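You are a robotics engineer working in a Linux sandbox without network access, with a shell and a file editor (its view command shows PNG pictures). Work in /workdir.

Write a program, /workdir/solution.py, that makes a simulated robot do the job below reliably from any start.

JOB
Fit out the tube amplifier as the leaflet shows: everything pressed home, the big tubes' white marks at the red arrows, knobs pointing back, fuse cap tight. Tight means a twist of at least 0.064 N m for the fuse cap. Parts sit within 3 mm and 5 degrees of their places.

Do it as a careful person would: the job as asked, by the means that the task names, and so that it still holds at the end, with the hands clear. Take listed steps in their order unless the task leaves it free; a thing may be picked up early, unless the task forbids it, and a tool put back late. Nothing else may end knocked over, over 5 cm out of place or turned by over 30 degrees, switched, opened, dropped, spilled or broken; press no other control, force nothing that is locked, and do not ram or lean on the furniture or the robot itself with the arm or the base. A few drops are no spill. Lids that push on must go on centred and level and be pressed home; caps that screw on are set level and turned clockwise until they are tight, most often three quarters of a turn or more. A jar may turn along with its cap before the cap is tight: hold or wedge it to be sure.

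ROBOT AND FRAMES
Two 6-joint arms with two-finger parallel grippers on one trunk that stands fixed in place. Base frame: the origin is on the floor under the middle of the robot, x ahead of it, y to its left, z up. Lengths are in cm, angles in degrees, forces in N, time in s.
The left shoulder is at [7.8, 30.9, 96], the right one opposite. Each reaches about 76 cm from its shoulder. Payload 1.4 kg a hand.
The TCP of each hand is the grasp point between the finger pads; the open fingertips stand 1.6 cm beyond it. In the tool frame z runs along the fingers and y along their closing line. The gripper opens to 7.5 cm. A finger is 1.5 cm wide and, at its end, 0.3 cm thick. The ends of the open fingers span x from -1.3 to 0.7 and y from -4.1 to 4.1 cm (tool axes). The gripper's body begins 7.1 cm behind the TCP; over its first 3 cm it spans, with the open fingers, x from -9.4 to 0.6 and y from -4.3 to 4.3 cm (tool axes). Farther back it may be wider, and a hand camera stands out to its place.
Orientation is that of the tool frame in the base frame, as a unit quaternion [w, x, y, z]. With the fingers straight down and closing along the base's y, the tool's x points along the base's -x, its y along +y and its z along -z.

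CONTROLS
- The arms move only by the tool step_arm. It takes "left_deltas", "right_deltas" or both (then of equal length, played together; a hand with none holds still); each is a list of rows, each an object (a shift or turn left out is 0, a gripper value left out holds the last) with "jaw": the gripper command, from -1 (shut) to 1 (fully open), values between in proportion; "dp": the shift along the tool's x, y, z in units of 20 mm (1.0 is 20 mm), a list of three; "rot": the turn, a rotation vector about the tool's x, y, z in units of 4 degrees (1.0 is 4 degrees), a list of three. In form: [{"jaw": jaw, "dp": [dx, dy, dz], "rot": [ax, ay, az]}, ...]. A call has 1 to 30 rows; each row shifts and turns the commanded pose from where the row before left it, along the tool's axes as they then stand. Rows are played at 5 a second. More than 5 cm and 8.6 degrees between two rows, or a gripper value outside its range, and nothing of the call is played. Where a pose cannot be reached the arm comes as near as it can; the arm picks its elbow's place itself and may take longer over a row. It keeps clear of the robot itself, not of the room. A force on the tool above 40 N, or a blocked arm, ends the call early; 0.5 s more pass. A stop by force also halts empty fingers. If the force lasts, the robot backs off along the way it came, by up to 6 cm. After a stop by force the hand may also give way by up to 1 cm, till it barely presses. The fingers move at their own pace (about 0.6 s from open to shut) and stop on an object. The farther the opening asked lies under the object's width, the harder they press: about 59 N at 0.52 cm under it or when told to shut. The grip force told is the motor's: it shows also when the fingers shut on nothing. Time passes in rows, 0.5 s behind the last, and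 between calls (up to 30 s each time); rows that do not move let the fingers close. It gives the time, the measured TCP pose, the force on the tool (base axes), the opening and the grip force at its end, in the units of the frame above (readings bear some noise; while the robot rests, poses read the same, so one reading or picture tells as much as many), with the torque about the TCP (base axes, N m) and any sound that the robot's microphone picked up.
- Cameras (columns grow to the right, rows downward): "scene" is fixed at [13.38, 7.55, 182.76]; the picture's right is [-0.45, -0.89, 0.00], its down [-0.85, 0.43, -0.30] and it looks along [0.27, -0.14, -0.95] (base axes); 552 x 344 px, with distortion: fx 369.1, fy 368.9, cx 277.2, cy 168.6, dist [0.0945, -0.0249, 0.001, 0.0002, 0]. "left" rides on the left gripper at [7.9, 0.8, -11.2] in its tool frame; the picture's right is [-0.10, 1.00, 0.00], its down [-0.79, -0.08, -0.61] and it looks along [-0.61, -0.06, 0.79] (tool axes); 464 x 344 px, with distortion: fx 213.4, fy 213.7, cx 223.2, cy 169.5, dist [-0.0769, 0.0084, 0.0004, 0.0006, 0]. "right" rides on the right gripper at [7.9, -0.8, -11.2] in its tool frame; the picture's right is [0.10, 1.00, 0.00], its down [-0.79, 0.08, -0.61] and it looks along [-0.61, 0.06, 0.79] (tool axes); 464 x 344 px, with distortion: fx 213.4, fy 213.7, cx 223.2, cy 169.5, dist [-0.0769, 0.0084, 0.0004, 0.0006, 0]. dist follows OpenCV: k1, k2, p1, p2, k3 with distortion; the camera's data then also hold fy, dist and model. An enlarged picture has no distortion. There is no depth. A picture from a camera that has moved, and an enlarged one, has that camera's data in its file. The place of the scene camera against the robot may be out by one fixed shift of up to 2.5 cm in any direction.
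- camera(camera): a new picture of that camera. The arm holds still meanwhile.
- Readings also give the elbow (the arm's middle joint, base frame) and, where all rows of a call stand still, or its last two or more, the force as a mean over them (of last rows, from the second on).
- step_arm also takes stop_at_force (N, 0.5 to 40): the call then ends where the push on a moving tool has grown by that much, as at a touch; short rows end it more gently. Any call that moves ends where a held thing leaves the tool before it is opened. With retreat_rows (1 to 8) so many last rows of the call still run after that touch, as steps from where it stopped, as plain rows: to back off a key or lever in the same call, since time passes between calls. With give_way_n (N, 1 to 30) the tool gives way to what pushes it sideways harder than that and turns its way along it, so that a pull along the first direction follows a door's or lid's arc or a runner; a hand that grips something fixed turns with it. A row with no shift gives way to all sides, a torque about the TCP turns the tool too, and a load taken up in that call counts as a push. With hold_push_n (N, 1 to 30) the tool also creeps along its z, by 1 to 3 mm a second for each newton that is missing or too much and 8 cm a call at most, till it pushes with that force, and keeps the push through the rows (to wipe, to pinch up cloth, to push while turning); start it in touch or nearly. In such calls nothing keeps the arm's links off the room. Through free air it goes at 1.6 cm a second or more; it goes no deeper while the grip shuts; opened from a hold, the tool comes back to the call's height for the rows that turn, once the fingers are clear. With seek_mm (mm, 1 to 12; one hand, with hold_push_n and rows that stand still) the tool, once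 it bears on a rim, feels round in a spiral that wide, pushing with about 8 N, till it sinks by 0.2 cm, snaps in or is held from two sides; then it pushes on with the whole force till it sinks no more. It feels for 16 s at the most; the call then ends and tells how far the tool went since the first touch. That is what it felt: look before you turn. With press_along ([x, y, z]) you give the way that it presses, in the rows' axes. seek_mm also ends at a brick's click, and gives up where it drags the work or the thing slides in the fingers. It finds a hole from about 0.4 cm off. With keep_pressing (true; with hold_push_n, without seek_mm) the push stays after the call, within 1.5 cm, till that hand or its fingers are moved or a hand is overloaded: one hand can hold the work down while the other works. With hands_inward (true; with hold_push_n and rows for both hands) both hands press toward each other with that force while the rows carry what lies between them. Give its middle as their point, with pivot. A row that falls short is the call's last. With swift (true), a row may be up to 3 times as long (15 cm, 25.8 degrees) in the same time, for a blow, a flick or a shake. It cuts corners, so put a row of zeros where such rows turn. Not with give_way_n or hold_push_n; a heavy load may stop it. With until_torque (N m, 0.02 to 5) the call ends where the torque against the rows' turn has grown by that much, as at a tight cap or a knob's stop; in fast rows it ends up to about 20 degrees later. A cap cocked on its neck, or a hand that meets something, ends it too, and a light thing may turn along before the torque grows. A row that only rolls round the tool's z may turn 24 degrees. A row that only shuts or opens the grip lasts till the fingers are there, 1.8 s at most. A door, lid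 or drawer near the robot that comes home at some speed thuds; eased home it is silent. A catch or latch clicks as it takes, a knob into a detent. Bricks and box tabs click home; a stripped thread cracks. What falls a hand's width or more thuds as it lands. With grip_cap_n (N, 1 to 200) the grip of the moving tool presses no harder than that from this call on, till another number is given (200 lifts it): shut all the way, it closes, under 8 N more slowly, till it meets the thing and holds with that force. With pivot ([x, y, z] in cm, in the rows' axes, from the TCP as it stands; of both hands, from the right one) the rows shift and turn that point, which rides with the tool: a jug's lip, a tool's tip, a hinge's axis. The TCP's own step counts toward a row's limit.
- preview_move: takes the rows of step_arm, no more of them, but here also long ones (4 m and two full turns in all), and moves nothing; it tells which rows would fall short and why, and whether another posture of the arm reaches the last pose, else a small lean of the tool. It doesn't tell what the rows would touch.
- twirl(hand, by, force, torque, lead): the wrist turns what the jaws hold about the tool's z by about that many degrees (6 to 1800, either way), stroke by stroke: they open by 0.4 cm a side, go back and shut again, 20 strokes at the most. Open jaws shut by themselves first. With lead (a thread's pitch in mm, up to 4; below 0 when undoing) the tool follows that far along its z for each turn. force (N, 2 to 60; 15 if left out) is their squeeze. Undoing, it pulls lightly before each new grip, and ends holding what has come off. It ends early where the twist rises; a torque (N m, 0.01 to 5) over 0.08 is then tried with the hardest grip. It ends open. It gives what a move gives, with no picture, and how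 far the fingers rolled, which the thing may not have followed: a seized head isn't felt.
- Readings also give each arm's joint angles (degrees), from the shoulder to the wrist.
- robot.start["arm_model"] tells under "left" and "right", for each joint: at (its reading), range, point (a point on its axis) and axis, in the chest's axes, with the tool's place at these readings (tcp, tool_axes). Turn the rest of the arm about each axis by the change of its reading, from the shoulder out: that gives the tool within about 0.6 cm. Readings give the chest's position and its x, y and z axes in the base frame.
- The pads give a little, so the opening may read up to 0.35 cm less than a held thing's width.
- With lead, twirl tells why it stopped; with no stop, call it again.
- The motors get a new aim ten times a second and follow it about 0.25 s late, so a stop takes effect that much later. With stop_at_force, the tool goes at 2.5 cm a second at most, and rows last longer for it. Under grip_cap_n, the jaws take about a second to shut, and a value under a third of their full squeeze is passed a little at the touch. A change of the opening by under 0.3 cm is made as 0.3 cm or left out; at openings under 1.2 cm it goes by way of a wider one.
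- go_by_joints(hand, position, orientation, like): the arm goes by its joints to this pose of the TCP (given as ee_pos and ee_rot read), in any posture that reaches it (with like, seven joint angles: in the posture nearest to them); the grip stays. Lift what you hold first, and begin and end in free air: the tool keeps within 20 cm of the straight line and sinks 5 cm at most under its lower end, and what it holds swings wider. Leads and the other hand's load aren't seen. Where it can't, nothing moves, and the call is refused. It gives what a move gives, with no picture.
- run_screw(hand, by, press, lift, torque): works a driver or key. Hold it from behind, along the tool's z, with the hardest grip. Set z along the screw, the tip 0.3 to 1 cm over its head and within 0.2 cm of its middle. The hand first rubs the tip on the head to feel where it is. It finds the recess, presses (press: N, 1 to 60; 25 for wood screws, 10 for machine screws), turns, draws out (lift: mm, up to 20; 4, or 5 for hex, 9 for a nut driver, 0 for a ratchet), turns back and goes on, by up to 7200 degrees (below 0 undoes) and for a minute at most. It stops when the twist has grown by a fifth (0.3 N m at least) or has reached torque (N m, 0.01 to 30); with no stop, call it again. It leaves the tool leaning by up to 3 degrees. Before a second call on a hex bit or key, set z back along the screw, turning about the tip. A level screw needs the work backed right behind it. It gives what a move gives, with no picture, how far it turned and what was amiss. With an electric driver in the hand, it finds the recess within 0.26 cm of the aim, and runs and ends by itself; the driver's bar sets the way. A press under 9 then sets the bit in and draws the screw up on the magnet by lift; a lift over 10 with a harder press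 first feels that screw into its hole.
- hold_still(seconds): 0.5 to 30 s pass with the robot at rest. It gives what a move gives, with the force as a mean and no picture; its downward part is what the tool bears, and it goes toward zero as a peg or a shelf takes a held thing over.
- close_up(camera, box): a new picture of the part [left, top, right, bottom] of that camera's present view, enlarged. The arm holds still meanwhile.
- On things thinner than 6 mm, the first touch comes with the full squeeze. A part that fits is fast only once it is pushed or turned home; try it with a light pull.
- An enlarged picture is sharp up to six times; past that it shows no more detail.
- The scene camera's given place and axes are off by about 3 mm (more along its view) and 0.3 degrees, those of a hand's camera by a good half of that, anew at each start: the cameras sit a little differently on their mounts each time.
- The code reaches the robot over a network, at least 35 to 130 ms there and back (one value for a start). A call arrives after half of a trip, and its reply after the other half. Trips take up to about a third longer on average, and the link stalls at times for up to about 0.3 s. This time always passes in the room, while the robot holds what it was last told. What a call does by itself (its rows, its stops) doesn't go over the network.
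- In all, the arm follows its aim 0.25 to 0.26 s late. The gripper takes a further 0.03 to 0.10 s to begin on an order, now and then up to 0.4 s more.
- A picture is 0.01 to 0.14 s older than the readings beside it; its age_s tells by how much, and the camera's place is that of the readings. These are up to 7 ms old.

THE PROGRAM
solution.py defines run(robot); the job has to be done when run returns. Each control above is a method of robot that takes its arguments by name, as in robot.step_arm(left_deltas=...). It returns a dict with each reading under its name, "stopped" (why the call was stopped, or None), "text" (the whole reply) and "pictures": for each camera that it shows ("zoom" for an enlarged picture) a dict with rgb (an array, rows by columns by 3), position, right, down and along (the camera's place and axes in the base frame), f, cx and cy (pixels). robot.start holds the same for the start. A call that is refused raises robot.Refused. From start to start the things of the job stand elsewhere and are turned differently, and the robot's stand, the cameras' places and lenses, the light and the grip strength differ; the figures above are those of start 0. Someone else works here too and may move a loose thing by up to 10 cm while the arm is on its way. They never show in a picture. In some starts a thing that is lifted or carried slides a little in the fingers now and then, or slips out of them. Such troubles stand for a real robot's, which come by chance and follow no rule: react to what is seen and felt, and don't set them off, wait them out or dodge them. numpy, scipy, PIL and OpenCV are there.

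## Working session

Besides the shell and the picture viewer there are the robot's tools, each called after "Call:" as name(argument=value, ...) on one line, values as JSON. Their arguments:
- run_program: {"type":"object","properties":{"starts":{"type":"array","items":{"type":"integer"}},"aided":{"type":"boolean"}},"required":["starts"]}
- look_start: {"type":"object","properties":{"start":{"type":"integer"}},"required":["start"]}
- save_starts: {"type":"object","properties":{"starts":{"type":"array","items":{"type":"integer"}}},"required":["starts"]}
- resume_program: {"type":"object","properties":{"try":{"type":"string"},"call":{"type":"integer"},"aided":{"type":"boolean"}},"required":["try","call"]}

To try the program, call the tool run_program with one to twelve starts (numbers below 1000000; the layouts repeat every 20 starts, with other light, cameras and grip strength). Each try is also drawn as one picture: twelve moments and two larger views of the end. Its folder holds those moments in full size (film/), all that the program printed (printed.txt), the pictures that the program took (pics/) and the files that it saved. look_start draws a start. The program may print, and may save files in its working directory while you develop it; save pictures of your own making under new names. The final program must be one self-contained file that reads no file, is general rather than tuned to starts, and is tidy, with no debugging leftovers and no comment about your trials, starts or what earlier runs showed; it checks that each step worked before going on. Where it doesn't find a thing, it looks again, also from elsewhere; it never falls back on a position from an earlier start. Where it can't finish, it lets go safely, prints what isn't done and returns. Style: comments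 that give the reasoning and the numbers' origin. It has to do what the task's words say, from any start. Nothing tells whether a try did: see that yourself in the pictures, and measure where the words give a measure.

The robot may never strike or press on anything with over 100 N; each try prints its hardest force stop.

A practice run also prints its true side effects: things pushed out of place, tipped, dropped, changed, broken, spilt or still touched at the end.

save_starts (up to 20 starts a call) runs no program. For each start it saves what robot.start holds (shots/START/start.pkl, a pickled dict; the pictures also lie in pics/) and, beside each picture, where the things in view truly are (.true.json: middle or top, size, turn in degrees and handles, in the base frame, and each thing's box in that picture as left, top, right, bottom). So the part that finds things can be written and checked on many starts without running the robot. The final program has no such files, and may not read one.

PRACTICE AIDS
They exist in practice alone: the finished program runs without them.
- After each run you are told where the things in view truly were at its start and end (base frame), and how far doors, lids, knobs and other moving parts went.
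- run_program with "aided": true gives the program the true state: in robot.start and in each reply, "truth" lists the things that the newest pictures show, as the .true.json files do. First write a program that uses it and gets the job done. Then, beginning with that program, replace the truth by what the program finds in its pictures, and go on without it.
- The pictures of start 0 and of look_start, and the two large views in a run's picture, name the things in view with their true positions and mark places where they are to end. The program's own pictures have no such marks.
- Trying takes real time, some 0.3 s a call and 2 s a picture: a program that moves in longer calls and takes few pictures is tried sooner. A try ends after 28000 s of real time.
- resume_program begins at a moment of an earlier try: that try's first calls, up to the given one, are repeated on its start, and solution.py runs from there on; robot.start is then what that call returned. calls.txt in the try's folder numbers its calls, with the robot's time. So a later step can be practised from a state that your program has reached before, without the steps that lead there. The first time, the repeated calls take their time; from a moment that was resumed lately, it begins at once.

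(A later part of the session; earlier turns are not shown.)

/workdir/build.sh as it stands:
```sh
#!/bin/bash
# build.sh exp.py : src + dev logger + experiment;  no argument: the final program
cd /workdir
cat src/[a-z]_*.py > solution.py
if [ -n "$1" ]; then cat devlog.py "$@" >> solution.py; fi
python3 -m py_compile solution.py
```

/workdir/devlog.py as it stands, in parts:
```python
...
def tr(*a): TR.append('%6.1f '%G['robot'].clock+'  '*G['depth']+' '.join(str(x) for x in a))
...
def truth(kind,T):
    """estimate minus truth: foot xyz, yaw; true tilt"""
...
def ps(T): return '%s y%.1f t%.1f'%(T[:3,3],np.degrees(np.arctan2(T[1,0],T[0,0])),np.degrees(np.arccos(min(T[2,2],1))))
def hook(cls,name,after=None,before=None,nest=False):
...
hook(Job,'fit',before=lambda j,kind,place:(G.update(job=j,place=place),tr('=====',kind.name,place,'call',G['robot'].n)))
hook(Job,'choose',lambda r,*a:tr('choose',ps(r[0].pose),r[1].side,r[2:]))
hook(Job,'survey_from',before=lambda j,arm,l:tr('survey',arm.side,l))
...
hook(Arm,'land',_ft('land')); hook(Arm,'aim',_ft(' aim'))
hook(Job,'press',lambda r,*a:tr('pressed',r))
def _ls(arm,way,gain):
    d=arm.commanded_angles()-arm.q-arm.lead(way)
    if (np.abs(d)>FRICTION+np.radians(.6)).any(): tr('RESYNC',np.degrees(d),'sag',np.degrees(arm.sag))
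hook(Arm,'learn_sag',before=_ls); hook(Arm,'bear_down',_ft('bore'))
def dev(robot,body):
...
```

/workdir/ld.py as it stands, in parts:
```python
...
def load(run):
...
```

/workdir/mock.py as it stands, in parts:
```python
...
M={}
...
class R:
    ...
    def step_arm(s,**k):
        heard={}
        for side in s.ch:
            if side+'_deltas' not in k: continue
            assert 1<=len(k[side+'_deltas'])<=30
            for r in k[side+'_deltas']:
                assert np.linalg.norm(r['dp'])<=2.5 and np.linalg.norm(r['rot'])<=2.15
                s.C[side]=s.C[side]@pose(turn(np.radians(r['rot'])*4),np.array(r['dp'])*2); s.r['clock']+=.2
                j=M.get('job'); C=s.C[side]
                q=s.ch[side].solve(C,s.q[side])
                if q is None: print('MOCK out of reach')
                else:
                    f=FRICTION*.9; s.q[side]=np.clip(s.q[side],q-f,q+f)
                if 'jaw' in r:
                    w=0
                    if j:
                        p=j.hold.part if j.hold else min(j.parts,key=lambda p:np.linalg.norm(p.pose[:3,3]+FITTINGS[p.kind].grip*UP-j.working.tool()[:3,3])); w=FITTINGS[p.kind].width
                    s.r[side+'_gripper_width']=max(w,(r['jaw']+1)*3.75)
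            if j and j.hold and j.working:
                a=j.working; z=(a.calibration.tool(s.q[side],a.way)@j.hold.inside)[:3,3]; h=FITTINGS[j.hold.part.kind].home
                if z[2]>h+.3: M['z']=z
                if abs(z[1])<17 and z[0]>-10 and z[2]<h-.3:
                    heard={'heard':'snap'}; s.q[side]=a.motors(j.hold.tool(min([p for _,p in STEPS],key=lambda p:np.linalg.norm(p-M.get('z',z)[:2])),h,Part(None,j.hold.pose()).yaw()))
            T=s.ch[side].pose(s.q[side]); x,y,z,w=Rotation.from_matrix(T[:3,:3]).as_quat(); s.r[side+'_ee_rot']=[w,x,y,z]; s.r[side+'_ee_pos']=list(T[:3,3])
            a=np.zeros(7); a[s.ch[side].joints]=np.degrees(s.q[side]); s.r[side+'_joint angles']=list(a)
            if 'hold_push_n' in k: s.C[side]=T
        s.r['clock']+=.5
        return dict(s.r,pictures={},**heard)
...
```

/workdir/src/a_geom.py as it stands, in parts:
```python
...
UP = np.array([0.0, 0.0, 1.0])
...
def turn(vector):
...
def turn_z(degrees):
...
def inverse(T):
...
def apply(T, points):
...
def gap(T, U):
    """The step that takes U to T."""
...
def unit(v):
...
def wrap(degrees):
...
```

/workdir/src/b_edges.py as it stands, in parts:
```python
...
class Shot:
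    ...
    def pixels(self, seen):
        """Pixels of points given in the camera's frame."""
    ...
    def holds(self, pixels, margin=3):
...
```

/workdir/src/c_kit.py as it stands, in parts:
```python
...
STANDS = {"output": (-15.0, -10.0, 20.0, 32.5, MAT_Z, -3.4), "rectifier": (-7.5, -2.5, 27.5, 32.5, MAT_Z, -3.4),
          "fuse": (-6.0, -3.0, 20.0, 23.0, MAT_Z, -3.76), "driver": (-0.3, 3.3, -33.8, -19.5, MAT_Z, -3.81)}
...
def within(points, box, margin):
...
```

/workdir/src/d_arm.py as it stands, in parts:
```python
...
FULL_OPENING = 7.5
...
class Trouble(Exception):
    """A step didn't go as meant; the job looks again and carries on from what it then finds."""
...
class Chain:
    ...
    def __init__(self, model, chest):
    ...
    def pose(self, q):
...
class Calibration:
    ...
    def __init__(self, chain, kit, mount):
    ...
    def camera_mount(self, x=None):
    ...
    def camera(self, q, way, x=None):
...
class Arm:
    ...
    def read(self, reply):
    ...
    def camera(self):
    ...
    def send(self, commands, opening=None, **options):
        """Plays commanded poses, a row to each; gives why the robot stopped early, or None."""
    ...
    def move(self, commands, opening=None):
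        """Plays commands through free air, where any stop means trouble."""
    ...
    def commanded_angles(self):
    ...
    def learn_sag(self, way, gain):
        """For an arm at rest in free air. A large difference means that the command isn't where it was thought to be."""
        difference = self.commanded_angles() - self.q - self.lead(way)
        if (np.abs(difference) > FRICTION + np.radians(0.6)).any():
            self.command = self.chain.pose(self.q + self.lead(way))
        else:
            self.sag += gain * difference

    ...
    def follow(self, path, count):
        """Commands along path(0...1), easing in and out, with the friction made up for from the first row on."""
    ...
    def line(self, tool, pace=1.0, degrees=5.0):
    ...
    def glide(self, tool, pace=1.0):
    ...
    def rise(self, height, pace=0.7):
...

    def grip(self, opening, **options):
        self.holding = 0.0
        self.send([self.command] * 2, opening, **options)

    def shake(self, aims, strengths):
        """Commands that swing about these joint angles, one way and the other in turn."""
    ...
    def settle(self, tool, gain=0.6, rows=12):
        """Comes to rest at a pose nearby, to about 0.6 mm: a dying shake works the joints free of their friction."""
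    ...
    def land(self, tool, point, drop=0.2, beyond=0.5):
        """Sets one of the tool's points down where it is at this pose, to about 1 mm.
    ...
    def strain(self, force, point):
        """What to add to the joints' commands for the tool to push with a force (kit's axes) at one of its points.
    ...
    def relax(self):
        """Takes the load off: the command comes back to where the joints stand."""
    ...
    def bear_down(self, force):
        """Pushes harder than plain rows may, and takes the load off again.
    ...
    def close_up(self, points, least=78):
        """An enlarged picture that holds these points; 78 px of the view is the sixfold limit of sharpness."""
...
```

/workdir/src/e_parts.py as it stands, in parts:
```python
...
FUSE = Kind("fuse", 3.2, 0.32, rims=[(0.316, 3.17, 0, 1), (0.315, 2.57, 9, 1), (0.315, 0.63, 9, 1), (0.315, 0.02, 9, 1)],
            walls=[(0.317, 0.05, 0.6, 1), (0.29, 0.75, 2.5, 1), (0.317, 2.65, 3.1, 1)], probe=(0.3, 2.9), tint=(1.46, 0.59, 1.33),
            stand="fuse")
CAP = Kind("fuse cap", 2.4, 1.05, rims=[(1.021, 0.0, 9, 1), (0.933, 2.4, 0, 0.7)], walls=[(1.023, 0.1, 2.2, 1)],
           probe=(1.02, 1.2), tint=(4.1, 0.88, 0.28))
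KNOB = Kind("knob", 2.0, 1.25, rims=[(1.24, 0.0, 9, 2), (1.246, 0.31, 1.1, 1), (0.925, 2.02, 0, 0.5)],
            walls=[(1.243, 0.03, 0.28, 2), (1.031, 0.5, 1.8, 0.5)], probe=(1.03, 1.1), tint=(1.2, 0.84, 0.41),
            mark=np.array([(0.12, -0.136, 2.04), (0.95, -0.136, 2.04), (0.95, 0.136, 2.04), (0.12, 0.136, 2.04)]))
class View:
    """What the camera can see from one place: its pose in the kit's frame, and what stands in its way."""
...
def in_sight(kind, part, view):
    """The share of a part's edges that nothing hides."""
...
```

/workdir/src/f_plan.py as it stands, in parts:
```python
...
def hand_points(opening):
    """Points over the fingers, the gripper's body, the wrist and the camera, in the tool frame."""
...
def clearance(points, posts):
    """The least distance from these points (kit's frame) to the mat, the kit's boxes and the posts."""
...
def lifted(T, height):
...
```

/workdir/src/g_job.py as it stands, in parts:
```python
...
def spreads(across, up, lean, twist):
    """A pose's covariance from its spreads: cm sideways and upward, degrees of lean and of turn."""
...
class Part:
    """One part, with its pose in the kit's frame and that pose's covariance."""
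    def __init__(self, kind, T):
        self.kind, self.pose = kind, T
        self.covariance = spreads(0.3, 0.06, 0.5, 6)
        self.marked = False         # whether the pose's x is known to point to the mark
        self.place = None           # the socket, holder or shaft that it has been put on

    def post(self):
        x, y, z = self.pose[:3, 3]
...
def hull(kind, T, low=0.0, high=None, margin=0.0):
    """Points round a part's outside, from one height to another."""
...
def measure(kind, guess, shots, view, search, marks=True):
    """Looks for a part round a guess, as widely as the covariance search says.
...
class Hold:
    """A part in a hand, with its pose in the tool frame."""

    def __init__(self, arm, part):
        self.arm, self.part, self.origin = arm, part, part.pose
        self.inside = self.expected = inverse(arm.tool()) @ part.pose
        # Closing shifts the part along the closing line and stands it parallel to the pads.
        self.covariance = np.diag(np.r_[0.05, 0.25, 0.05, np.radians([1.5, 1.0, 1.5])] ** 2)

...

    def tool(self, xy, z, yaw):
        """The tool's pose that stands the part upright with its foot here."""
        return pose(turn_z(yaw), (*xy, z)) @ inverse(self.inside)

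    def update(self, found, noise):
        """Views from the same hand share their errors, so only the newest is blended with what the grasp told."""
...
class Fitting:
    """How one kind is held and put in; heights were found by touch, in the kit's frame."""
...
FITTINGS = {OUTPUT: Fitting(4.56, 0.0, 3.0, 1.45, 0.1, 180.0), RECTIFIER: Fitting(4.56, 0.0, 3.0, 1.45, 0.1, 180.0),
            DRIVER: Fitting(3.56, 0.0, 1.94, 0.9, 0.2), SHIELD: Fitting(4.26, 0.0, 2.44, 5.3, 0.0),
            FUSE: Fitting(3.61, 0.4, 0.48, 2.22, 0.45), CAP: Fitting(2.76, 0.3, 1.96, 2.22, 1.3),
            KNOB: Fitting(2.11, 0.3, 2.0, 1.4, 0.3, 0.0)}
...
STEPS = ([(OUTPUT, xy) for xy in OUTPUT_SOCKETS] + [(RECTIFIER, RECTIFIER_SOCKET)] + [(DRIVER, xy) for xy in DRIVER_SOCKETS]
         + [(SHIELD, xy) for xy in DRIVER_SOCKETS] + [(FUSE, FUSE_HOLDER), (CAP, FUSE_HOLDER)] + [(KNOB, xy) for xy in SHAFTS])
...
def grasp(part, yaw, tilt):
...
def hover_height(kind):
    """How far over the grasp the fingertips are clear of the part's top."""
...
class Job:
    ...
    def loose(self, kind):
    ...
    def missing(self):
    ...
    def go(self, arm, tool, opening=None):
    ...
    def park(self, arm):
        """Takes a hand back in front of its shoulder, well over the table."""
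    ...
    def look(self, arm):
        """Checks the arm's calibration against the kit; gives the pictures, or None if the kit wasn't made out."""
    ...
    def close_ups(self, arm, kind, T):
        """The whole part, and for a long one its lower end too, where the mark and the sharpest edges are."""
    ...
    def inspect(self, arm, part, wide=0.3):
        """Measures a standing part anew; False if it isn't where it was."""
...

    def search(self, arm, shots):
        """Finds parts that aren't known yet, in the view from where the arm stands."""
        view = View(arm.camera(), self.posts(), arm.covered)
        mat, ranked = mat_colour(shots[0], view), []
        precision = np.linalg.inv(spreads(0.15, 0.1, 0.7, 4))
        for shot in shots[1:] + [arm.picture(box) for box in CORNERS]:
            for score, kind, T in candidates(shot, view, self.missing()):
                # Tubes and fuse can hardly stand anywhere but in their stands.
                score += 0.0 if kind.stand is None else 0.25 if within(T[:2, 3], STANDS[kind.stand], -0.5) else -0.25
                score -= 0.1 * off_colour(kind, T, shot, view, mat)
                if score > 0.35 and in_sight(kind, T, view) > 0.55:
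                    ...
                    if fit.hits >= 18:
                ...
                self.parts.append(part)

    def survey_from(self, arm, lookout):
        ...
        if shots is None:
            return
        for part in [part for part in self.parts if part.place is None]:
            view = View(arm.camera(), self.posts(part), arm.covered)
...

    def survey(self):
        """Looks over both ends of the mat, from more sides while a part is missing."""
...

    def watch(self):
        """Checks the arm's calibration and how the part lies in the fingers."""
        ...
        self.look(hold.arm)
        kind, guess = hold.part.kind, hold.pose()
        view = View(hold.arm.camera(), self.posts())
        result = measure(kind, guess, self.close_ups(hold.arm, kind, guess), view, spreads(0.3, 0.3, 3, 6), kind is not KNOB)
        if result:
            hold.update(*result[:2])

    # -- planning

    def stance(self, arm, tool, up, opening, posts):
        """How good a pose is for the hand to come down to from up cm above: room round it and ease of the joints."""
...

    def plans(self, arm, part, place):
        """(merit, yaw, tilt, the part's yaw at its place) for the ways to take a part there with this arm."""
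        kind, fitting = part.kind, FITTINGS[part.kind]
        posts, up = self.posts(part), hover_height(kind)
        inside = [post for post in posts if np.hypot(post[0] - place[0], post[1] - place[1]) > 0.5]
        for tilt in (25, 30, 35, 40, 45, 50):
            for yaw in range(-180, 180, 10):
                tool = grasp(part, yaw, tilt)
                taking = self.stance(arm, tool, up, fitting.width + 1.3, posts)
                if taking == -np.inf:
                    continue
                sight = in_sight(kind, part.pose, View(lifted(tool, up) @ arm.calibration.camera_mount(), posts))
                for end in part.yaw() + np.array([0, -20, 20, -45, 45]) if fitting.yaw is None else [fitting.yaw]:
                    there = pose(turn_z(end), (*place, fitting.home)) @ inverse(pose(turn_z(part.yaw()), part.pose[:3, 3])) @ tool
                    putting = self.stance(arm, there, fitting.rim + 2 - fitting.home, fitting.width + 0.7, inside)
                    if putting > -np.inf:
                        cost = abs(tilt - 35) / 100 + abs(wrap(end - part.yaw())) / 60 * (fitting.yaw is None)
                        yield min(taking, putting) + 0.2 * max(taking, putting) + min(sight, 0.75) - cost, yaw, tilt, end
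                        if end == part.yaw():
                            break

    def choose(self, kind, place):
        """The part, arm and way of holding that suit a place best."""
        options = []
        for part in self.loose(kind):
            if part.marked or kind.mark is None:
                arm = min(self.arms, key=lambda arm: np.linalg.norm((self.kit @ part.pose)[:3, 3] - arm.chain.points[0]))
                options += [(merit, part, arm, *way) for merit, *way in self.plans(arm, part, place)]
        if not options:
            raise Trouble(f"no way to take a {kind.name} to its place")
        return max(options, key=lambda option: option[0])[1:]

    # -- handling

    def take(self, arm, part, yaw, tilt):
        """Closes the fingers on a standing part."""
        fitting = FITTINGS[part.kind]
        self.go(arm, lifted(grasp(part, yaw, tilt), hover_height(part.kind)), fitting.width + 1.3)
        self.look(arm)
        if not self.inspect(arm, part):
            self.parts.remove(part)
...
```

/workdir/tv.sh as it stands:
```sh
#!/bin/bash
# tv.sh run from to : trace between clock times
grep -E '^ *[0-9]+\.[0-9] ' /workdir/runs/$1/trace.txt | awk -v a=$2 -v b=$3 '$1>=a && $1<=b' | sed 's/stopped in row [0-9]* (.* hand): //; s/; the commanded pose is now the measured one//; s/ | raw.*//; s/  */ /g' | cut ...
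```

```bash
cd /workdir; for s in 15 16; do W=130 ./tv.sh 022_start$s 250 900 | grep -E "RESULT|!!|TROUBLE|RESYNC"; echo; done; W=150 ./tv.sh 022_start15 355 900 | tail -12;  W=150 ./tv.sh 022_start16 440 900 | tail -9
```

```text
 261.1 RESULT 0 0 [ 0.23 -0.06 2.19] [-0.13 -0.01 2.16] [-0.01 -0.05 2.34] [0.6 1.8 3.3]
 277.8 RESULT 1 1 [0.09 0.1 2.2 ] [-0.57 0.15 1.85] [-0.41 0.02 1.92] [0.5 1.8 2.1]
 292.4 RESULT 2 1 [-0.08 -0.05 2.3 ] [-0.65 0.17 1.8 ] [-0.48 0.04 1.91] [-0.1 2.1 2.2]
 300.0 RESYNC [ 0.19 -1.76 -0.73 1.3 0.61 -0.7 ] sag [-0.29 -1. 1.11 0.26 -0.05 0.38]
 310.8 RESULT 3 1 [-0.14 0.18 1.85] [-0.67 0.18 1.76] [-0.45 0.13 1.88] [6.1 1.7 2.6]
 318.1 RESYNC [ 0.05 -1.1 -1.74 2.14 0.44 -0.37] sag [-0.29 -1. 1.11 0.26 -0.05 0.38]
 328.1 RESULT 0 1 [-0.2 0.21 1.95] [-0.56 0.23 1.86] [-0.43 0.24 1.96] [ 3.9 1.8 -6.2]
 335.4 RESYNC [ 0.03 -1.92 -0. 0.22 0.45 -0.42] sag [-0.29 -1. 1.11 0.26 -0.05 0.38]
 345.4 RESULT 1 0 [-0.24 0.23 2.06] [-0.67 0.24 2.01] [-0.57 0.25 2.1 ] [ 1.4 2.9 -13.6]
 352.4 RESYNC [ 0.03 -1.48 -0.48 0.65 0.57 -0.06] sag [-0.29 -1. 1.11 0.26 -0.05 0.38]
 359.4 RESULT 2 0 [-0.34 0.24 2.13] [-0.67 0.22 2.06] [-0.5 0.19 2.2 ] [ 0.8 3. -17.4]
 366.6 RESYNC [-0.15 -1.43 -0.11 -0.24 0.93 -0.37] sag [-0.29 -1. 1.11 0.26 -0.05 0.38]
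 377.6 RESULT 3 0 [-0.35 0.34 1.94] [-0.8 0.31 1.84] [-0.61 0.31 1.99] [ 6.6 2.1 -16.7]
 384.9 RESYNC [-0.4 -1.56 0.13 -0.88 0.93 -0.03] sag [-0.29 -1. 1.11 0.26 -0.05 0.38]
 392.5 !! 295 the held thing left the tool None

 261.6 RESULT 1 1 [0.22 0.08 2.12] [-0.43 0.02 1.81] [-0.32 0.01 1.87] [3.9 0.9 5. ]
 275.7 RESULT 2 1 [-0.01 0.06 2.13] [-0.61 0.03 1.8 ] [-0.46 -0.05 1.83] [1.4 1.1 1.9]
 293.1 RESULT 3 0 [-0.03 -0.2 2.19] [-0.38 -0.09 2.13] [-0.06 -0.35 2.52] [4.6 3.1 5.3]
 309.5 RESULT 0 1 [0.19 0.08 2.11] [-0.23 0.08 1.86] [-0.09 0.03 1.89] [2.4 1.9 2.2]
 326.0 RESULT 1 1 [0.19 0.01 2.06] [-0.4 0.09 1.84] [-0.27 0.03 1.85] [2.6 0.9 1.2]
 340.2 RESULT 2 1 [0.01 0.02 2.07] [-0.43 0.11 1.7 ] [-0.26 -0.01 1.79] [-1.4 2.5 1.6]
 347.1 RESYNC [ 0. -0.16 0.99 -0.2 -0.13 0.1 ] sag [ 0.09 0.16 -1.09 0.16 0.78 0.39]
 357.7 RESULT 3 0 [-0.05 0.14 2.19] [-0.53 0.24 2.16] [-0.3 0.09 2.26] [2.2 3.5 6.7]
 374.1 RESULT 0 1 [0.11 0.08 1.85] [-0.23 0.04 1.74] [-0.09 0.02 1.77] [3.5 1. 5.8]
 380.9 RESYNC [-0.08 -0.36 0.96 -0.75 0.05 -0.11] sag [ 0.11 0.12 -1.39 0.02 0.84 0.29]
 390.7 RESULT 1 0 [0.11 0.09 2.23] [-0.24 0.12 2.22] [-0.1 0.01 2.3 ] [0.9 2.2 4.3]
 397.6 RESYNC [-0.09 0.3 -1.13 0.79 0. -0.1 ] sag [ 0.11 0.12 -1.39 0.02 0.84 0.29]
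 404.7 RESULT 2 1 [0.09 0.02 2.19] [-0.38 0.16 1.73] [-0.21 0.05 1.77] [-1. 2.4 -0.2]
 422.4 RESULT 3 0 [ 0.11 -0.15 2.17] [-0.55 0.09 2.16] [-0.39 0.03 2.26] [3.6 1.2 9.2]
 438.8 RESULT 0 0 [ 0.16 -0.18 2.21] [-0.17 -0.15 2.16] [-0.04 -0.23 2.23] [0.1 3. 3.9]
 455.2 RESULT 1 0 [0.01 0.05 2.23] [-0.31 0.07 2.21] [-0.16 0. 2.31] [-0.5 2.2 5.2]
 465.5 !! 354 the held thing left the tool None

 366.6 look True sh 0.72/286 inn [ 0.16 0.09 -0.34 -0.44 0.14 0.32]
 366.6 watch sh 0.75/48 [5.3, 0.9] - [-6.84 12.95 1.84] y85.4 t0.7 err [0.07 0.16 0.1 ] tyaw -11.0 tilt 0
 372.6 land [-0.49 -0. 1.94] F [ 1.3 0.3 -20.2]
 377.6 aim [-0.65 -0.21 1.99] F [ -2.2 2.6 -25.8]
 377.6 RESULT 3 0 [-0.35 0.34 1.94] [-0.8 0.31 1.84] [-0.61 0.31 1.99] [ 6.6 2.1 -16.7]
 384.9 RESYNC [-0.4 -1.56 0.13 -0.88 0.93 -0.03] sag [-0.29 -1. 1.11 0.26 -0.05 0.38]
 384.9 look True sh 0.53/219 inn [ 0.02 -0.13 -0.28 -0.26 0.15 -0. ]
 384.9 watch sh 0.76/49 [3.1] - [-7.4 12.53 2.11] y84.3 t2.0 err [0.04 0.04 0.17] tyaw -11.0 tilt 1
 391.2 land [-0.74 -0.31 2.41] F [ 1.2 -3. -24.9]
 392.5 !! 295 the held thing left the tool None
 392.5 Traceback (most recent call last):
 392.5 END calls 295 pics 137 cpu 38
 445.6 watch sh 0.81/52 [3.5] - [-6.66 12.91 3.54] y84.9 t0.2 err [ 0.04 0.21 -0. ] tyaw 9.0 tilt 0
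 451.2 land [-0.03 0.04 2.23] F [-0.9 0.5 2.8]
 455.2 aim [-0.11 -0.11 2.31] F [ 0.3 -0.5 0. ]
 455.2 RESULT 1 0 [0.01 0.05 2.23] [-0.31 0.07 2.21] [-0.16 0. 2.31] [-0.5 2.2 5.2]
 461.8 watch sh 0.75/49 [3.4] - [-6.47 12.87 3.74] y84.9 t0.2 err [0.02 0.17 0. ] tyaw 9.0 tilt 1
 465.5 !! 354 the held thing left the tool None
 465.5 Traceback (most recent call last):
 465.5 END calls 354 pics 156 cpu 43
```

```bash
cd /workdir
python3 - <<'E'
import pickle,numpy as np
L=pickle.load(open('runs/022_start16/log.pkl','rb'))
last=None
for n,k,r in L:
    for t in r.get('truth') or []:
        if t['name']=='fuse cap' and r['clock']>215:
            s=(t['yaw'],t['tilt'])
            if s!=last: print(r['clock'],t['centre'],s,r.get('left_gripper_width'),r.get('left_gripper_force'),end=' | '); last=s
print()
for n,k,r in L[-3:]:
    if n=='step_arm': print(r['clock'],len(k['left_deltas']),r['left_gripper_width'],r['left_gripper_force'],r['left_ee_pos'],r['left_wrist_force'],r['stopped'],r.get('heard'),[x for x in r if not x.startswith(('left','right','chest'))])
E
W=150 ./tv.sh 022_start16 0 900 | grep -E "watch" | sed 's/watch sh//; s/ [M-] \[.*err/ err/' | tr '\n' '|' | cut -c1-2200; python3 mont.py v/a.png 2 1 runs/022_start16/film/10_*.png runs/022_start16/film/11_*.png
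```

```text
 40.1  0.83/292 [0.7] err [0.01 0.06 0.01] yaw 0.6 tilt 1| 45.3  0.86/296 [1.1] err [-0.01 0.01 -0. ] yaw 0.6 tilt 1| 89.6  0.76/251 [0.9] err [-0.08 0.02 0.17] yaw 0.1 tilt 1| 94.8  0.77/253 [1.3] err [-0.07 -0.01 -0.06] yaw -0.2 tilt 1| 140.1  0.81/257 [2.5] err [ 0.03 -0.06 -0.07] yaw -0.3 tilt 1| 145.2  0.78/202 [1.5] err [ 0.01 0. -0.03] yaw -0.4 tilt 1| 184.5  0.82/41 [3.0] err [-0.08 0.02 -0.08] tyaw -96.0 tilt 1| 189.6  0.88/44 [1.3] err [-0.03 0.03 -0.11] tyaw -96.0 tilt 2| 230.8  0.80/52 [2.0] err [-0.07 0.05 -0. ] tyaw -5.0 tilt 2| 235.1  0.78/51 [2.2] err [-0.05 0.05 0.04] tyaw -5.0 tilt 1| 251.8  0.80/52 [2.7] err [-0.09 0.01 0.01] tyaw -3.0 tilt 1| 268.7  0.72/47 [4.3] err [-0.05 0.1 -0.02] tyaw 2.0 tilt 0| 282.6  0.69/46 [5.3, 0.6] err [ 0.02 0.14 -0.05] tyaw 6.0 tilt 0| 299.6  0.77/51 [1.0] err [-0.07 0.11 -0.01] tyaw 6.0 tilt 1| 316.2  0.77/50 [1.1] err [-0. 0.06 -0.01] tyaw 7.0 tilt 1| 333.0  0.75/49 [1.1] err [ 0.04 0.09 -0.07] tyaw 8.0 tilt 1| 347.1  0.71/48 [2.6] err [ 0.01 0.15 -0.02] tyaw 9.0 tilt 1| 364.4  0.75/49 [2.2] err [ 0.02 0.16 -0.08] tyaw 9.0 tilt 0| 380.9  0.76/49 [2.8] err [ 0.07 0.15 -0.04] tyaw 9.0 tilt 1| 397.6  0.81/53 [2.7] err [ 0.04 0.14 -0.08] tyaw 9.0 tilt 1| 411.7  0.75/49 [3.8] err [-0.08 0.23 -0.09] tyaw 9.0 tilt 1| 428.9  0.80/52 [3.7] err [0.04 0.15 0.01] tyaw 10.0 tilt 1| 445.6  0.81/52 [3.5] err [ 0.04 0.21 -0. ] tyaw 9.0 tilt 0| 461.8  0.75/49 [3.4] err [0.02 0.17 0. ] tyaw 9.0 tilt 1|Traceback (most recent call last):
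  File "<stdin>", line 6, in <module>
KeyError: 'clock'
```

```bash
cd /workdir; python3 - <<'E'
import pickle,numpy as np
L=pickle.load(open('runs/022_start16/log.pkl','rb'))
for n,k,r in L:
    if n=='step_arm' and r['clock']>222 and (r['clock']>452 or int(r['clock'])%9==0): print(r['clock'],r['left_gripper_width'],r['left_gripper_force'],r['stopped'],end=' | ')
print([x for x in r if not x.startswith(('left','right','chest'))])
E
python3 sh.py 022_start16 3 1 watch:235.1 watch:397.6 watch:461.8
```

```text
243.3 1.99 53.2 None | 261.6 1.96 53.2 None | 288.4 1.96 53.1 None | 297.3 1.96 53.3 None | 324.4 1.96 53.1 None | 333.0 1.93 52.4 None | 360.5 1.96 52.7 None | 378.4 1.93 53.0 None | 423.8 1.93 53.3 None | 441.6 1.93 53.0 None | 453.6 1.93 52.6 None | 455.2 1.93 53.5 None | 456.7 1.93 53.2 None | 458.1 1.93 53.0 None | 459.5 1.93 52.9 None | 461.8 1.93 52.2 None | 464.6 1.93 53.1 None | 465.5 0.0 41.0 stopped in row 3 (left hand): the held thing left the tool; the commanded pose is now the measured one | ['stopped', 'text', 'clock', 'stopped in row 3 (left hand)', 'truth', 'pictures']
```

View /workdir/v/a.png

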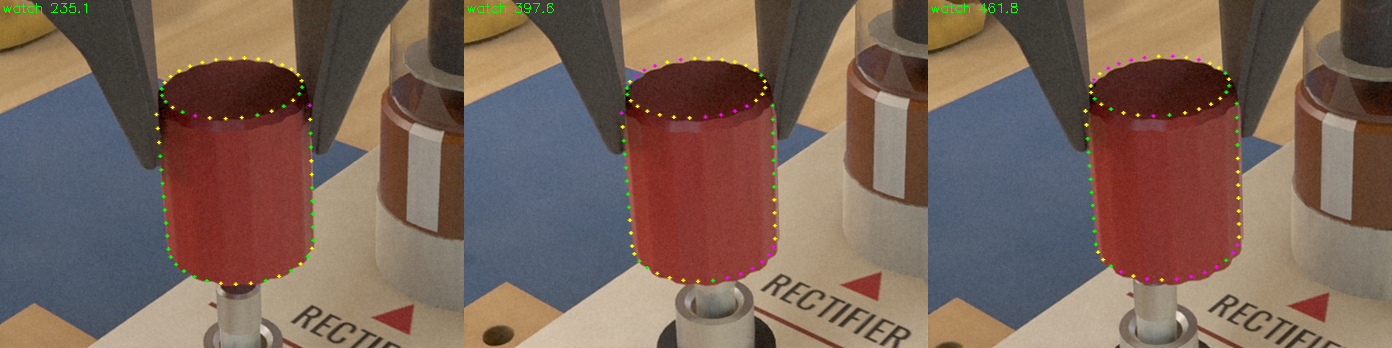

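```bash
cd /workdir; cp -r src /tmp/src_ctx4; python3 - <<'E'
s=open('src/d_arm.py').read()
s=s.replace("FRICTION + np.radians(0.6)).any()","FRICTION + np.radians(1.2)).any()")
s=s.replace('''    def grip(self, opening, **options):
        self.holding = 0.0
        self.send([self.command] * 2, opening, **options)
''','''    def grip(self, opening, force=None):
        """Opens or shuts the fingers; under a limit to their force they take a second longer."""
        self.holding = 0.0
        self.send([self.command] * (7 if force else 2), opening, grip_cap_n=force or 200)
''')
open('src/d_arm.py','w').write(s)

s=open('src/g_job.py').read()
s=s.replace('''        self.place = None           # the socket, holder or shaft that it has been put on
''','''        self.place = None           # the socket, holder or shaft that it has been put on
        self.fast = False           # whether it has snapped home there, or is screwed tight
''')
s=s.replace('''    def __init__(self, arm, part):
        self.arm, self.part, self.origin = arm, part, part.pose
''','''    def __init__(self, arm, part, tilt, end):
        self.arm, self.part, self.origin = arm, part, part.pose
        self.tilt, self.end = tilt, end         # the hand's tilt, and the yaw that the part is to end with
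''')
s=s.replace('''    def tool(self, xy, z, yaw):
        """The tool's pose that stands the part upright with its foot here."""
        return pose(turn_z(yaw), (*xy, z)) @ inverse(self.inside)
''','''    def tool(self, xy, z, lean=(0, 0, 0)):
        """The tool's pose that stands the part with its foot here, upright or leaning by a rotation vector."""
        return pose(turn(lean) @ turn_z(self.end), (*xy, z)) @ inverse(self.inside)
''')
s=s.replace("FUSE: Fitting(3.61, 0.4, 0.48, 2.22, 0.45), CAP: Fitting(2.76, 0.3, 1.96, 2.22, 1.3),","FUSE: Fitting(3.61, 0.4, 0.48, 2.22, 0.0), CAP: Fitting(2.35, 0.3, 1.96, 2.2, 1.45),")
# survey: factor out recheck
old=s[s.index("        for part in [part for part in self.parts if part.place is None]:"):s.index("    def survey(self):")]
s=s.replace(old,'''        self.recheck(arm, shots, [part for part in self.parts if part.place is None])
        if self.missing():
            self.search(arm, shots)

''')
s=s.replace('''    def search(self, arm, shots):''','''    def recheck(self, arm, shots, parts):
        """Measures those of the parts that are in good view, and forgets any that is gone."""
        for part in parts:
            view = View(arm.camera(), self.posts(part), arm.covered)
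            in_picture = shots[0].holds(shots[0].pixels(apply(view.inward, hull(part.kind, part.pose)))).all()
            near = np.linalg.norm(part.pose[:3, 3] - view.eye) < 38
            if in_picture and near and in_sight(part.kind, part.pose, view) > 0.65 and not self.inspect(arm, part):
                self.parts.remove(part)

    def search(self, arm, shots):''')
old=s[s.index("        kind, guess = hold.part.kind, hold.pose()"):s.index("    # -- planning")]
s=s.replace(old,'''        kind, guess = hold.part.kind, hold.pose()
        view, shots = View(hold.arm.camera(), self.posts()), self.close_ups(hold.arm, kind, guess)
        result = (measure(kind, guess, shots, view, spreads(0.3, 0.3, 3, 6), kind is not KNOB)
                  or measure(kind, guess, [hold.arm.close_up(hull(kind, guess, margin=1.5))], view, spreads(0.7, 0.7, 9, 6), False))
        if result:
            hold.update(*result[:2])

''')
s=s[:s.index("    def plans(self")]+'''    def plans(self, arm, part, place):
        """(merit, yaw, tilt, the part's yaw at its place) for the ways to take a part there with this arm."""
        kind, fitting = part.kind, FITTINGS[part.kind]
        posts, up = self.posts(part), hover_height(kind)
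        inside = [post for post in posts if np.hypot(post[0] - place[0], post[1] - place[1]) > 0.5]
        for tilt in (25, 30, 35, 40, 45, 50):
            for yaw in range(-180, 180, 10):
                tool = grasp(part, yaw, tilt)
                taking = self.stance(arm, tool, up, fitting.width + 1.3, inside)
                if taking == -np.inf:
                    continue
                sight = in_sight(kind, part.pose, View(lifted(tool, up) @ arm.calibration.camera_mount(), posts))
                for end in part.yaw() + np.array([0, -20, 20, -45, 45, -90, 90]) if fitting.yaw is None else [fitting.yaw]:
                    there = pose(turn_z(end), (*place, fitting.home)) @ inverse(pose(turn_z(part.yaw()), part.pose[:3, 3])) @ tool
                    putting = self.stance(arm, there, fitting.rim + 2 - fitting.home, fitting.width + 0.7, inside)
                    if putting > -np.inf:
                        cost = abs(tilt - 35) / 100 + abs(wrap(end - part.yaw())) / 60 * (fitting.yaw is None)
                        yield min(taking, putting) + 0.2 * max(taking, putting) + min(sight, 0.75) - cost, yaw, tilt, end
                        if end == part.yaw():
                            break

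    def nearest_arms(self, part):
        return sorted(self.arms, key=lambda arm: np.linalg.norm((self.kit @ part.pose)[:3, 3] - arm.chain.points[0]))

    def choose(self, parts, place):
        """The arm, part and way of holding that suit a place best, or None."""
        for rank in (0, 1):
            options = []
            for part in parts:
                if part.marked or part.kind.mark is None:
                    arm = self.nearest_arms(part)[rank]
                    options += [(merit, arm, part, *way) for merit, *way in self.plans(arm, part, place)]
            if options:
                return max(options, key=lambda option: option[0])[1:]
        return None

    def sweep(self, arm, part, tilts, most):
        """(first yaw, last yaw, tilt) of the widest clockwise turn, up to most degrees, that the hand can give a part."""
        posts = [post for post in self.posts(part) if np.hypot(*(post[:2] - part.pose[:2, 3])) > 0.5]
        spans = []
        for tilt in tilts:
            merits = []
            for yaw in range(-180, 180, 10):
                merit = self.stance(arm, grasp(part, yaw, tilt), hover_height(part.kind), FITTINGS[part.kind].width + 1.4, posts)
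                merits = (merits + [merit])[-most // 10 - 1:] if merit > 0.7 else []
                if len(merits) > 1:
                    spans.append((len(merits) + min(merits) / 2, yaw, yaw - 10 * (len(merits) - 1), tilt))
        if not spans:
            raise Trouble(f"there is no room to turn the {part.kind.name}")
        return max(spans)[1:]

    # -- handling

    def take(self, arm, part, yaw, tilt, end):
        """Closes the fingers on a standing part, after a last look at it and its neighbours."""
        fitting, known = FITTINGS[part.kind], len(self.parts)
        self.go(arm, lifted(grasp(part, yaw, tilt), hover_height(part.kind)), fitting.width + 1.3)
        shots = self.look(arm)
        if not self.inspect(arm, part) and part.place is None:
            self.parts.remove(part)
        elif shots:
            self.recheck(arm, shots, [other for other in self.parts if other is not part and other.place is None
                                      and np.linalg.norm((other.pose - part.pose)[:2, 3]) < 9])
        if len(self.parts) < known or clearance(apply(grasp(part, yaw, tilt), hand_points(arm.opening)), self.posts(part)) < 0.1:
            raise Trouble("a part isn't where it was")
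        arm.glide(grasp(part, yaw, tilt))
        arm.settle(grasp(part, yaw, tilt), rows=8)
        self.look(arm)
        self.inspect(arm, part)
        for _ in range(3):
            if np.linalg.norm(gap(grasp(part, yaw, tilt), arm.tool())[:3]) < 0.15:
                break
            arm.settle(grasp(part, yaw, tilt), rows=10)
        arm.grip(0)
        if abs(arm.opening - fitting.width) > 0.3:
            arm.grip(fitting.width + 1.3)
            arm.rise(hover_height(part.kind))
            raise Trouble(f"the fingers didn't close on the {part.kind.name}")
        arm.holding = arm.opening
        self.hold = Hold(arm, part, tilt, end)

    def enter(self, place, rim):
        """Sets the held part into a hole: lands it, and where it stays on the rim, tries where the hole is likeliest."""
        hold, arm, place = self.hold, self.hold.arm, np.array(place)
        self.go(arm, hold.tool(place, rim + 2))
        self.watch()
        # Pictures place the part to 0.6 mm across the line of sight and 1 mm along it; the chamfers take 1.2 mm.
        grid = np.stack(np.meshgrid(*[np.linspace(-0.6, 0.6, 41)] * 2, indexing="ij"), -1)
        sight = unit(place - arm.camera()[:2, 3])
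        distance = np.hypot(grid @ sight / 0.1, grid @ [-sight[1], sight[0]] / 0.06)
        belief, bias, arm.sounds = (1 + distance ** 2 / 4) ** -2.5, np.zeros(2), ""
        for _ in range(12):
            aim = grid.reshape(-1, 2)[cv2.GaussianBlur(belief, (0, 0), 2.5).argmax()] - bias
            arm.glide(hold.tool(place + aim, rim + 0.6), 0.5)
            arm.settle(hold.tool(place + aim, rim + 0.6))
            self.watch()
            arm.land(hold.tool(place + aim, rim), hold.inside[:3, 3])
            landed = hold.foot()[:2] - place
            if hold.foot()[2] > rim - 0.35:     # a light push lets the chamfer lead it in
                arm.aim(arm.commanded_angles() + arm.strain(-4 * UP, hold.inside[:3, 3]), 2)
            if hold.foot()[2] < rim - 0.35:
                return
            belief *= 1 - 0.85 * np.exp(-(np.linalg.norm(grid - landed, axis=2) / 0.12) ** 4)
            bias += 0.4 * (landed - aim - bias)
            arm.relax()
        raise Trouble(f"the {hold.part.kind.name} won't go in")

    def hook_on(self, place, rim):
        """Sets the cap on its neck, which has no chamfer and less play than the arm's error.

        The cap goes over the fuse leaning, its far side low. It is eased away until the fuse stops it, and drawn
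        back under a light shake: the low side of its bore then catches behind the neck and centres on it.
        """
        hold, arm, place = self.hold, self.hold.arm, np.array(place)
        over = FUSE.length + 0.5
        self.go(arm, hold.tool(place, over + 0.6))
        self.watch()
        away = unit(arm.tool()[:3, 2] * [1, 1, 0])
        across = np.cross(UP, away)
        for aside in (0, 0, 0.08, -0.08, 0, 0.15, -0.15):
            arm.glide(hold.tool(place, over), 0.5)
            arm.settle(hold.tool(place, over), rows=8)
            self.watch()
            aim = place + (0.05 * away + aside * across)[:2]
            arm.send(arm.line(hold.tool(aim, rim - 0.1, np.radians(12) * across), 0.3))
            if hold.foot()[2] < rim + 0.5:      # else it stands on the fuse
                pushes = np.interp(range(13), [0, 3, 9], [1.5, 1.5, -3.5])
                arm.send(arm.shake([arm.q + arm.strain(push * away - 4 * UP, hold.inside[:3, 3]) for push in pushes], [0.8] * 12 + [0]))
                arm.relax()
            if hold.foot()[2] < rim - 0.1:      # level again, and a push to be sure: the neck goes in by 4.5 mm
                arm.send(arm.line(hold.tool(place, rim - 0.45), 0.3, 2))
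                arm.send(arm.shake([arm.q + arm.strain(-4 * UP, hold.inside[:3, 3])] * 7, [0.6] * 6 + [0]))
                on = hold.foot()[2] < rim - 0.27
                arm.relax()
                if on:
                    return
            arm.send(arm.line(lifted(arm.tool(), 1.0), 0.3))
            if hold.foot()[2] < rim + 0.1 and arm.force[2] < -4:        # the thread holds it already
                arm.relax()
                return
        raise Trouble("the fuse cap won't go on")

    def screw(self):
        """Turns the cap clockwise, stroke by stroke, until it is tight; it takes three turns of 1 mm each.

        The fingers are the torque limiter: they slip at 0.0053 N m for each newton of grip, so 40 N give 0.2 N m,
        three times what is asked. A cap that still runs reads 0.06 N m at most, all of it the joints' friction;
        a reading over 0.125 at the end of a stroke therefore shows the 0.064 N m. Two in a row are waited for.
        """
        hold, arm, part = self.hold, self.hold.arm, self.hold.part
        width, turned, tight = FITTINGS[CAP].width, 0, 0
        part.pose = pose(None, (*part.place, FITTINGS[CAP].home + 0.3))
        first, last, tilt = self.sweep(arm, part, [hold.tilt], 120)
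        arm.grip(width + 1.4)
        self.hold = None

        def swing(to):
            start = np.degrees(np.arctan2(arm.tool()[1, 2], arm.tool()[0, 2]))
            arm.move(arm.follow(lambda t: grasp(part, start + (to - start) * t, tilt), int(abs(to - start) / 5.3) + 3))

        while tight < 2 and turned < 1800:
            swing(first)
            self.look(arm)
            arm.settle(grasp(part, first, tilt), rows=6)
            arm.grip(0, 40 if turned < 1400 else None)
            if abs(arm.opening - width) > 0.3:
                break
            part.pose = pose(None, (*part.place, max(FITTINGS[CAP].home, part.pose[2, 3] - 0.1 * (first - last) / 360)))
            swing(last)
            turned, tight = turned + first - last, tight + 1 if arm.moment[2] > 0.125 else 0
            arm.grip(width + 1.4)
        part.fast = tight == 2
        arm.grip(width + 1.4)
        arm.rise(hover_height(CAP))

    def press(self):
        """Lowers the part to its seat and presses until it snaps home; the fits take 14 to 25 N."""
        hold, arm, part = self.hold, self.hold.arm, self.hold.part
        home, foot = FITTINGS[part.kind].home, hold.inside[:3, 3]
        # The fuse only lies in its holder. It is let go 4.5 mm short, where the fingertips near the holder's neck.
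        arm.send(arm.line(hold.tool(hold.foot()[:2], home + 0.45 * (part.kind is FUSE)), 0.5))
        rest = arm.commanded_angles()
        if part.kind is not FUSE and not part.fast:
            for force in (12, 20):
                if "snap" in arm.sounds or arm.aim(rest + arm.strain(-force * UP, foot)):
                    break
            if "snap" not in arm.sounds:
                arm.bear_down(28)
            part.fast = "snap" in arm.sounds
        arm.relax()

    def release(self):
        """Opens the fingers a little and lifts them off the part."""
        hold, arm, part = self.hold, self.hold.arm, self.hold.part
        part.pose, part.covariance, self.hold = hold.pose(), spreads(0.3, 0.3, 2, 4), None
        arm.grip(FITTINGS[part.kind].width + 0.8)
        arm.rise(hover_height(part.kind))

    def set_down(self):
        """Stands the held part where it was taken from."""
        hold, arm, stand = self.hold, self.hold.arm, STANDS.get(self.hold.part.kind.stand)
        *xy, z = hold.origin[:3, 3]
        if stand and within(np.array(xy), stand, 0):
            self.enter(xy, stand[5])
        else:
            self.go(arm, hold.tool(xy, z + 2))
            self.watch()
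        arm.send(arm.line(hold.tool(xy, z - 0.1), 0.3))
        arm.relax()
        self.release()

    def turn_round(self, part):
        """Turns a part where it stands, when its mark can't be seen or the hand couldn't bring it to point right."""
        arm = self.nearest_arms(part)[0]
        first, last, tilt = self.sweep(arm, part, (25, 35, 45), 90)
        if part.marked and wrap(FITTINGS[part.kind].yaw - part.yaw()) > 0:
            first, last = last, first
        self.take(arm, part, first, tilt, part.yaw() + last - first)
        self.set_down()
        self.look(arm)
        self.inspect(arm, part)

    def check(self, arm, part):
        """Looks whether a part that has been let go sits as it should: 3 mm and 5 degrees are allowed."""
        fitting = FITTINGS[part.kind]
        if part.fast or part.kind is FUSE:
            part.pose = pose(turn_z(part.yaw()), (*part.place, fitting.home))
        self.look(arm)
        seen = self.inspect(arm, part)
        if not seen and not part.fast:
            arm.rise(3)
            self.look(arm)
            if not self.inspect(arm, part, 0.6):
                self.parts.remove(part)
                raise Trouble(f"the {part.kind.name} isn't in its place")
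        if part.kind is not FUSE and not part.fast or part.pose[2, 3] > fitting.home + 0.3:
            part.fast = False
            raise Trouble(f"the {part.kind.name} isn't home")
        if fitting.yaw is not None and abs(wrap(part.yaw() - fitting.yaw)) > 3.5:
            raise Trouble(f"the {part.kind.name} doesn't point right")

    def fit(self, kind, place):
        """One step of the leaflet, from wherever an earlier attempt at it has left off."""
        if self.hold is None:
            if self.missing():
                self.survey()
            parts = [part for part in self.parts if part.kind is kind and part.place == place] or self.loose(kind)
            choice = self.choose(parts, place)
            if choice is None:
                if parts and kind.mark is not None and parts[0].place is None:
                    self.turn_round(parts[0])
                raise Trouble(f"no {kind.name} could be taken to its place")
            self.take(*choice)
        arm, part = self.hold.arm, self.hold.part
        if part.place is None:
            arm.rise(3, 0.6)
            (self.hook_on if kind is CAP else self.enter)(place, FITTINGS[kind].rim)
            part.place = place
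        if kind is CAP:
            self.screw()
        else:
            self.press()
            self.release()
        self.check(arm, part)

    def recover(self):
        """Takes the load off the working hand and lifts it clear. A part that has slipped out must be found again."""
        arm, hold = self.working, self.hold
        if arm is None:
            return
        arm.relax()
        if hold and not arm.holding:
            self.parts.remove(hold.part)
            self.hold = None
        elif hold and hold.part.place:
            return self.release()
        elif not hold and arm.opening < FULL_OPENING / 2:
            arm.grip(arm.opening + 0.8)
        arm.rise(2)

    def attempt(self, action, *arguments, times=6):
        """Gives None once the action has worked, else what was last in its way."""
        trouble = None
        for _ in range(times):
            try:
                if trouble:
                    self.recover()
                return action(*arguments)
            except (Trouble, self.robot.Refused) as error:
                trouble = error
        return trouble

    def finish(self):
        if self.hold:
            self.hold.end = self.hold.part.yaw()
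            self.set_down()
        if self.working:
            self.park(self.working)


def run(robot):
    try:
        job = Job(robot)
    except Trouble as trouble:
        print(f"Nothing is done: {trouble}.")
        return
    for index, (kind, place) in enumerate(STEPS):
        trouble = job.attempt(job.fit, kind, place)
        if trouble:
            job.attempt(job.recover, times=1)
            print(f"Stopped: {trouble}. Not fitted: {', '.join(kind.name for kind, _ in STEPS[index:])}.")
            break
    else:
        print("All parts are home and the fuse cap is tight.")
    trouble = job.attempt(job.finish, times=3)
    if trouble:
        print(f"The hands are not clear: {trouble}.")
'''
open('src/g_job.py','w').write(s)
d=open('devlog.py').read()
d=d.replace("hook(Job,'choose',lambda r,*a:tr('choose',ps(r[0].pose),r[1].side,r[2:]))","hook(Job,'choose',lambda r,*a:tr('choose',r and (ps(r[1].pose),r[0].side,r[2:])))\nhook(Job,'sweep',lambda r,*a:tr('sweep',r))\nfor _n in('check','hook_on','enter','screw','recover','set_down','turn_round'): hook(Job,_n)\nhook(Job,'recover',before=lambda j:tr('RECOVER'))\nhook(Arm,'grip',before=lambda a,o,f=None:G.get('job') and o>3.3 and o<3.4 and tr('M',a.moment,'F',a.force,a.opening,truth(CAP,a.tool()@pose(None,(0,0,2)))))")
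d=d.replace("hook(Job,'press',lambda r,*a:tr('pressed',r))","hook(Job,'press',lambda r,j:tr('pressed',j.hold.part.fast))").replace("np.radians(.6)).any()","np.radians(1.2)).any()")
open('devlog.py','w').write(d)
m=open('mock.py').read()
m=m.replace("            if 'hold_push_n' in k","            s.r[side+'_moment']=[0,0,.2 if M.get('strokes',0)>9 else .03]\n            if 'hold_push_n' in k").replace("        heard={}\n","        heard={}; M['strokes']=M.get('strokes',0)+(k.get('grip_cap_n')==40)\n").replace("j.hold.tool(min([p for _,p in STEPS],key=lambda p:np.linalg.norm(p-M.get('z',z)[:2])),h,Part(None,j.hold.pose()).yaw())","j.hold.tool(min([p for _,p in STEPS],key=lambda p:np.linalg.norm(p-M.get('z',z)[:2])),h)")
open('mock.py','w').write(m)
E
cat > x1.py <<'E'
_run=run
def run(robot): dev(robot,_run)
E
./build.sh x1.py && OMP_NUM_THREADS=1 timeout 550 python3 mock.py 2>&1 | tail -5; grep -E "TROUBLE|choose|sweep|END|Error" /tmp/mock/trace.txt | cut -c1-150
```

```text
Stopped: no fuse could be taken to its place. Not fitted: fuse, fuse cap, knob, knob, knob, knob.
mock time 129.95661664009094
  19.8 choose ('[-12.5   30.    -4.78] y-160.0 t0.0', 'left', (-10, 40, 180.0))
  65.4 choose ('[-12.5   22.5   -4.78] y130.0 t0.0', 'left', (-70, 50, 180.0))
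 110.5 choose ('[-5.   30.   -4.78] y-145.0 t0.0', 'left', (-20, 40, 180.0))
 150.1 choose ('[  1.5  -21.5   -4.46] y0.0 t0.0', 'right', (0, 45, np.float64(0.0)))
 191.9 choose ('[  1.5  -31.9   -4.46] y0.0 t0.0', 'right', (40, 45, np.float64(0.0)))
 232.2 choose ('[  1.5  -26.7   -4.46] y0.0 t0.0', 'right', (-10, 35, np.float64(0.0)))
 267.9 choose ('[ -6.   -32.3   -4.96] y0.0 t0.0', 'right', (10, 45, np.float64(0.0)))
 306.7 choose ('[ -6.   -26.7   -4.96] y0.0 t0.0', 'right', (60, 45, np.float64(0.0)))
 345.9 choose ('[ -6.   -21.1   -4.96] y0.0 t0.0', 'right', (40, 40, np.float64(0.0)))
 383.2 choose None
 383.2 TROUBLE fit no fuse could be taken to its place
 388.6 choose None
 388.6 TROUBLE fit no fuse could be taken to its place
 391.6 choose None
 391.6 TROUBLE fit no fuse could be taken to its place
 394.6 choose None
 394.6 TROUBLE fit no fuse could be taken to its place
 397.6 choose None
 397.6 TROUBLE fit no fuse could be taken to its place
 400.6 choose None
 400.6 TROUBLE fit no fuse could be taken to its place
 407.7 END calls 329 pics 181 cpu 129
```

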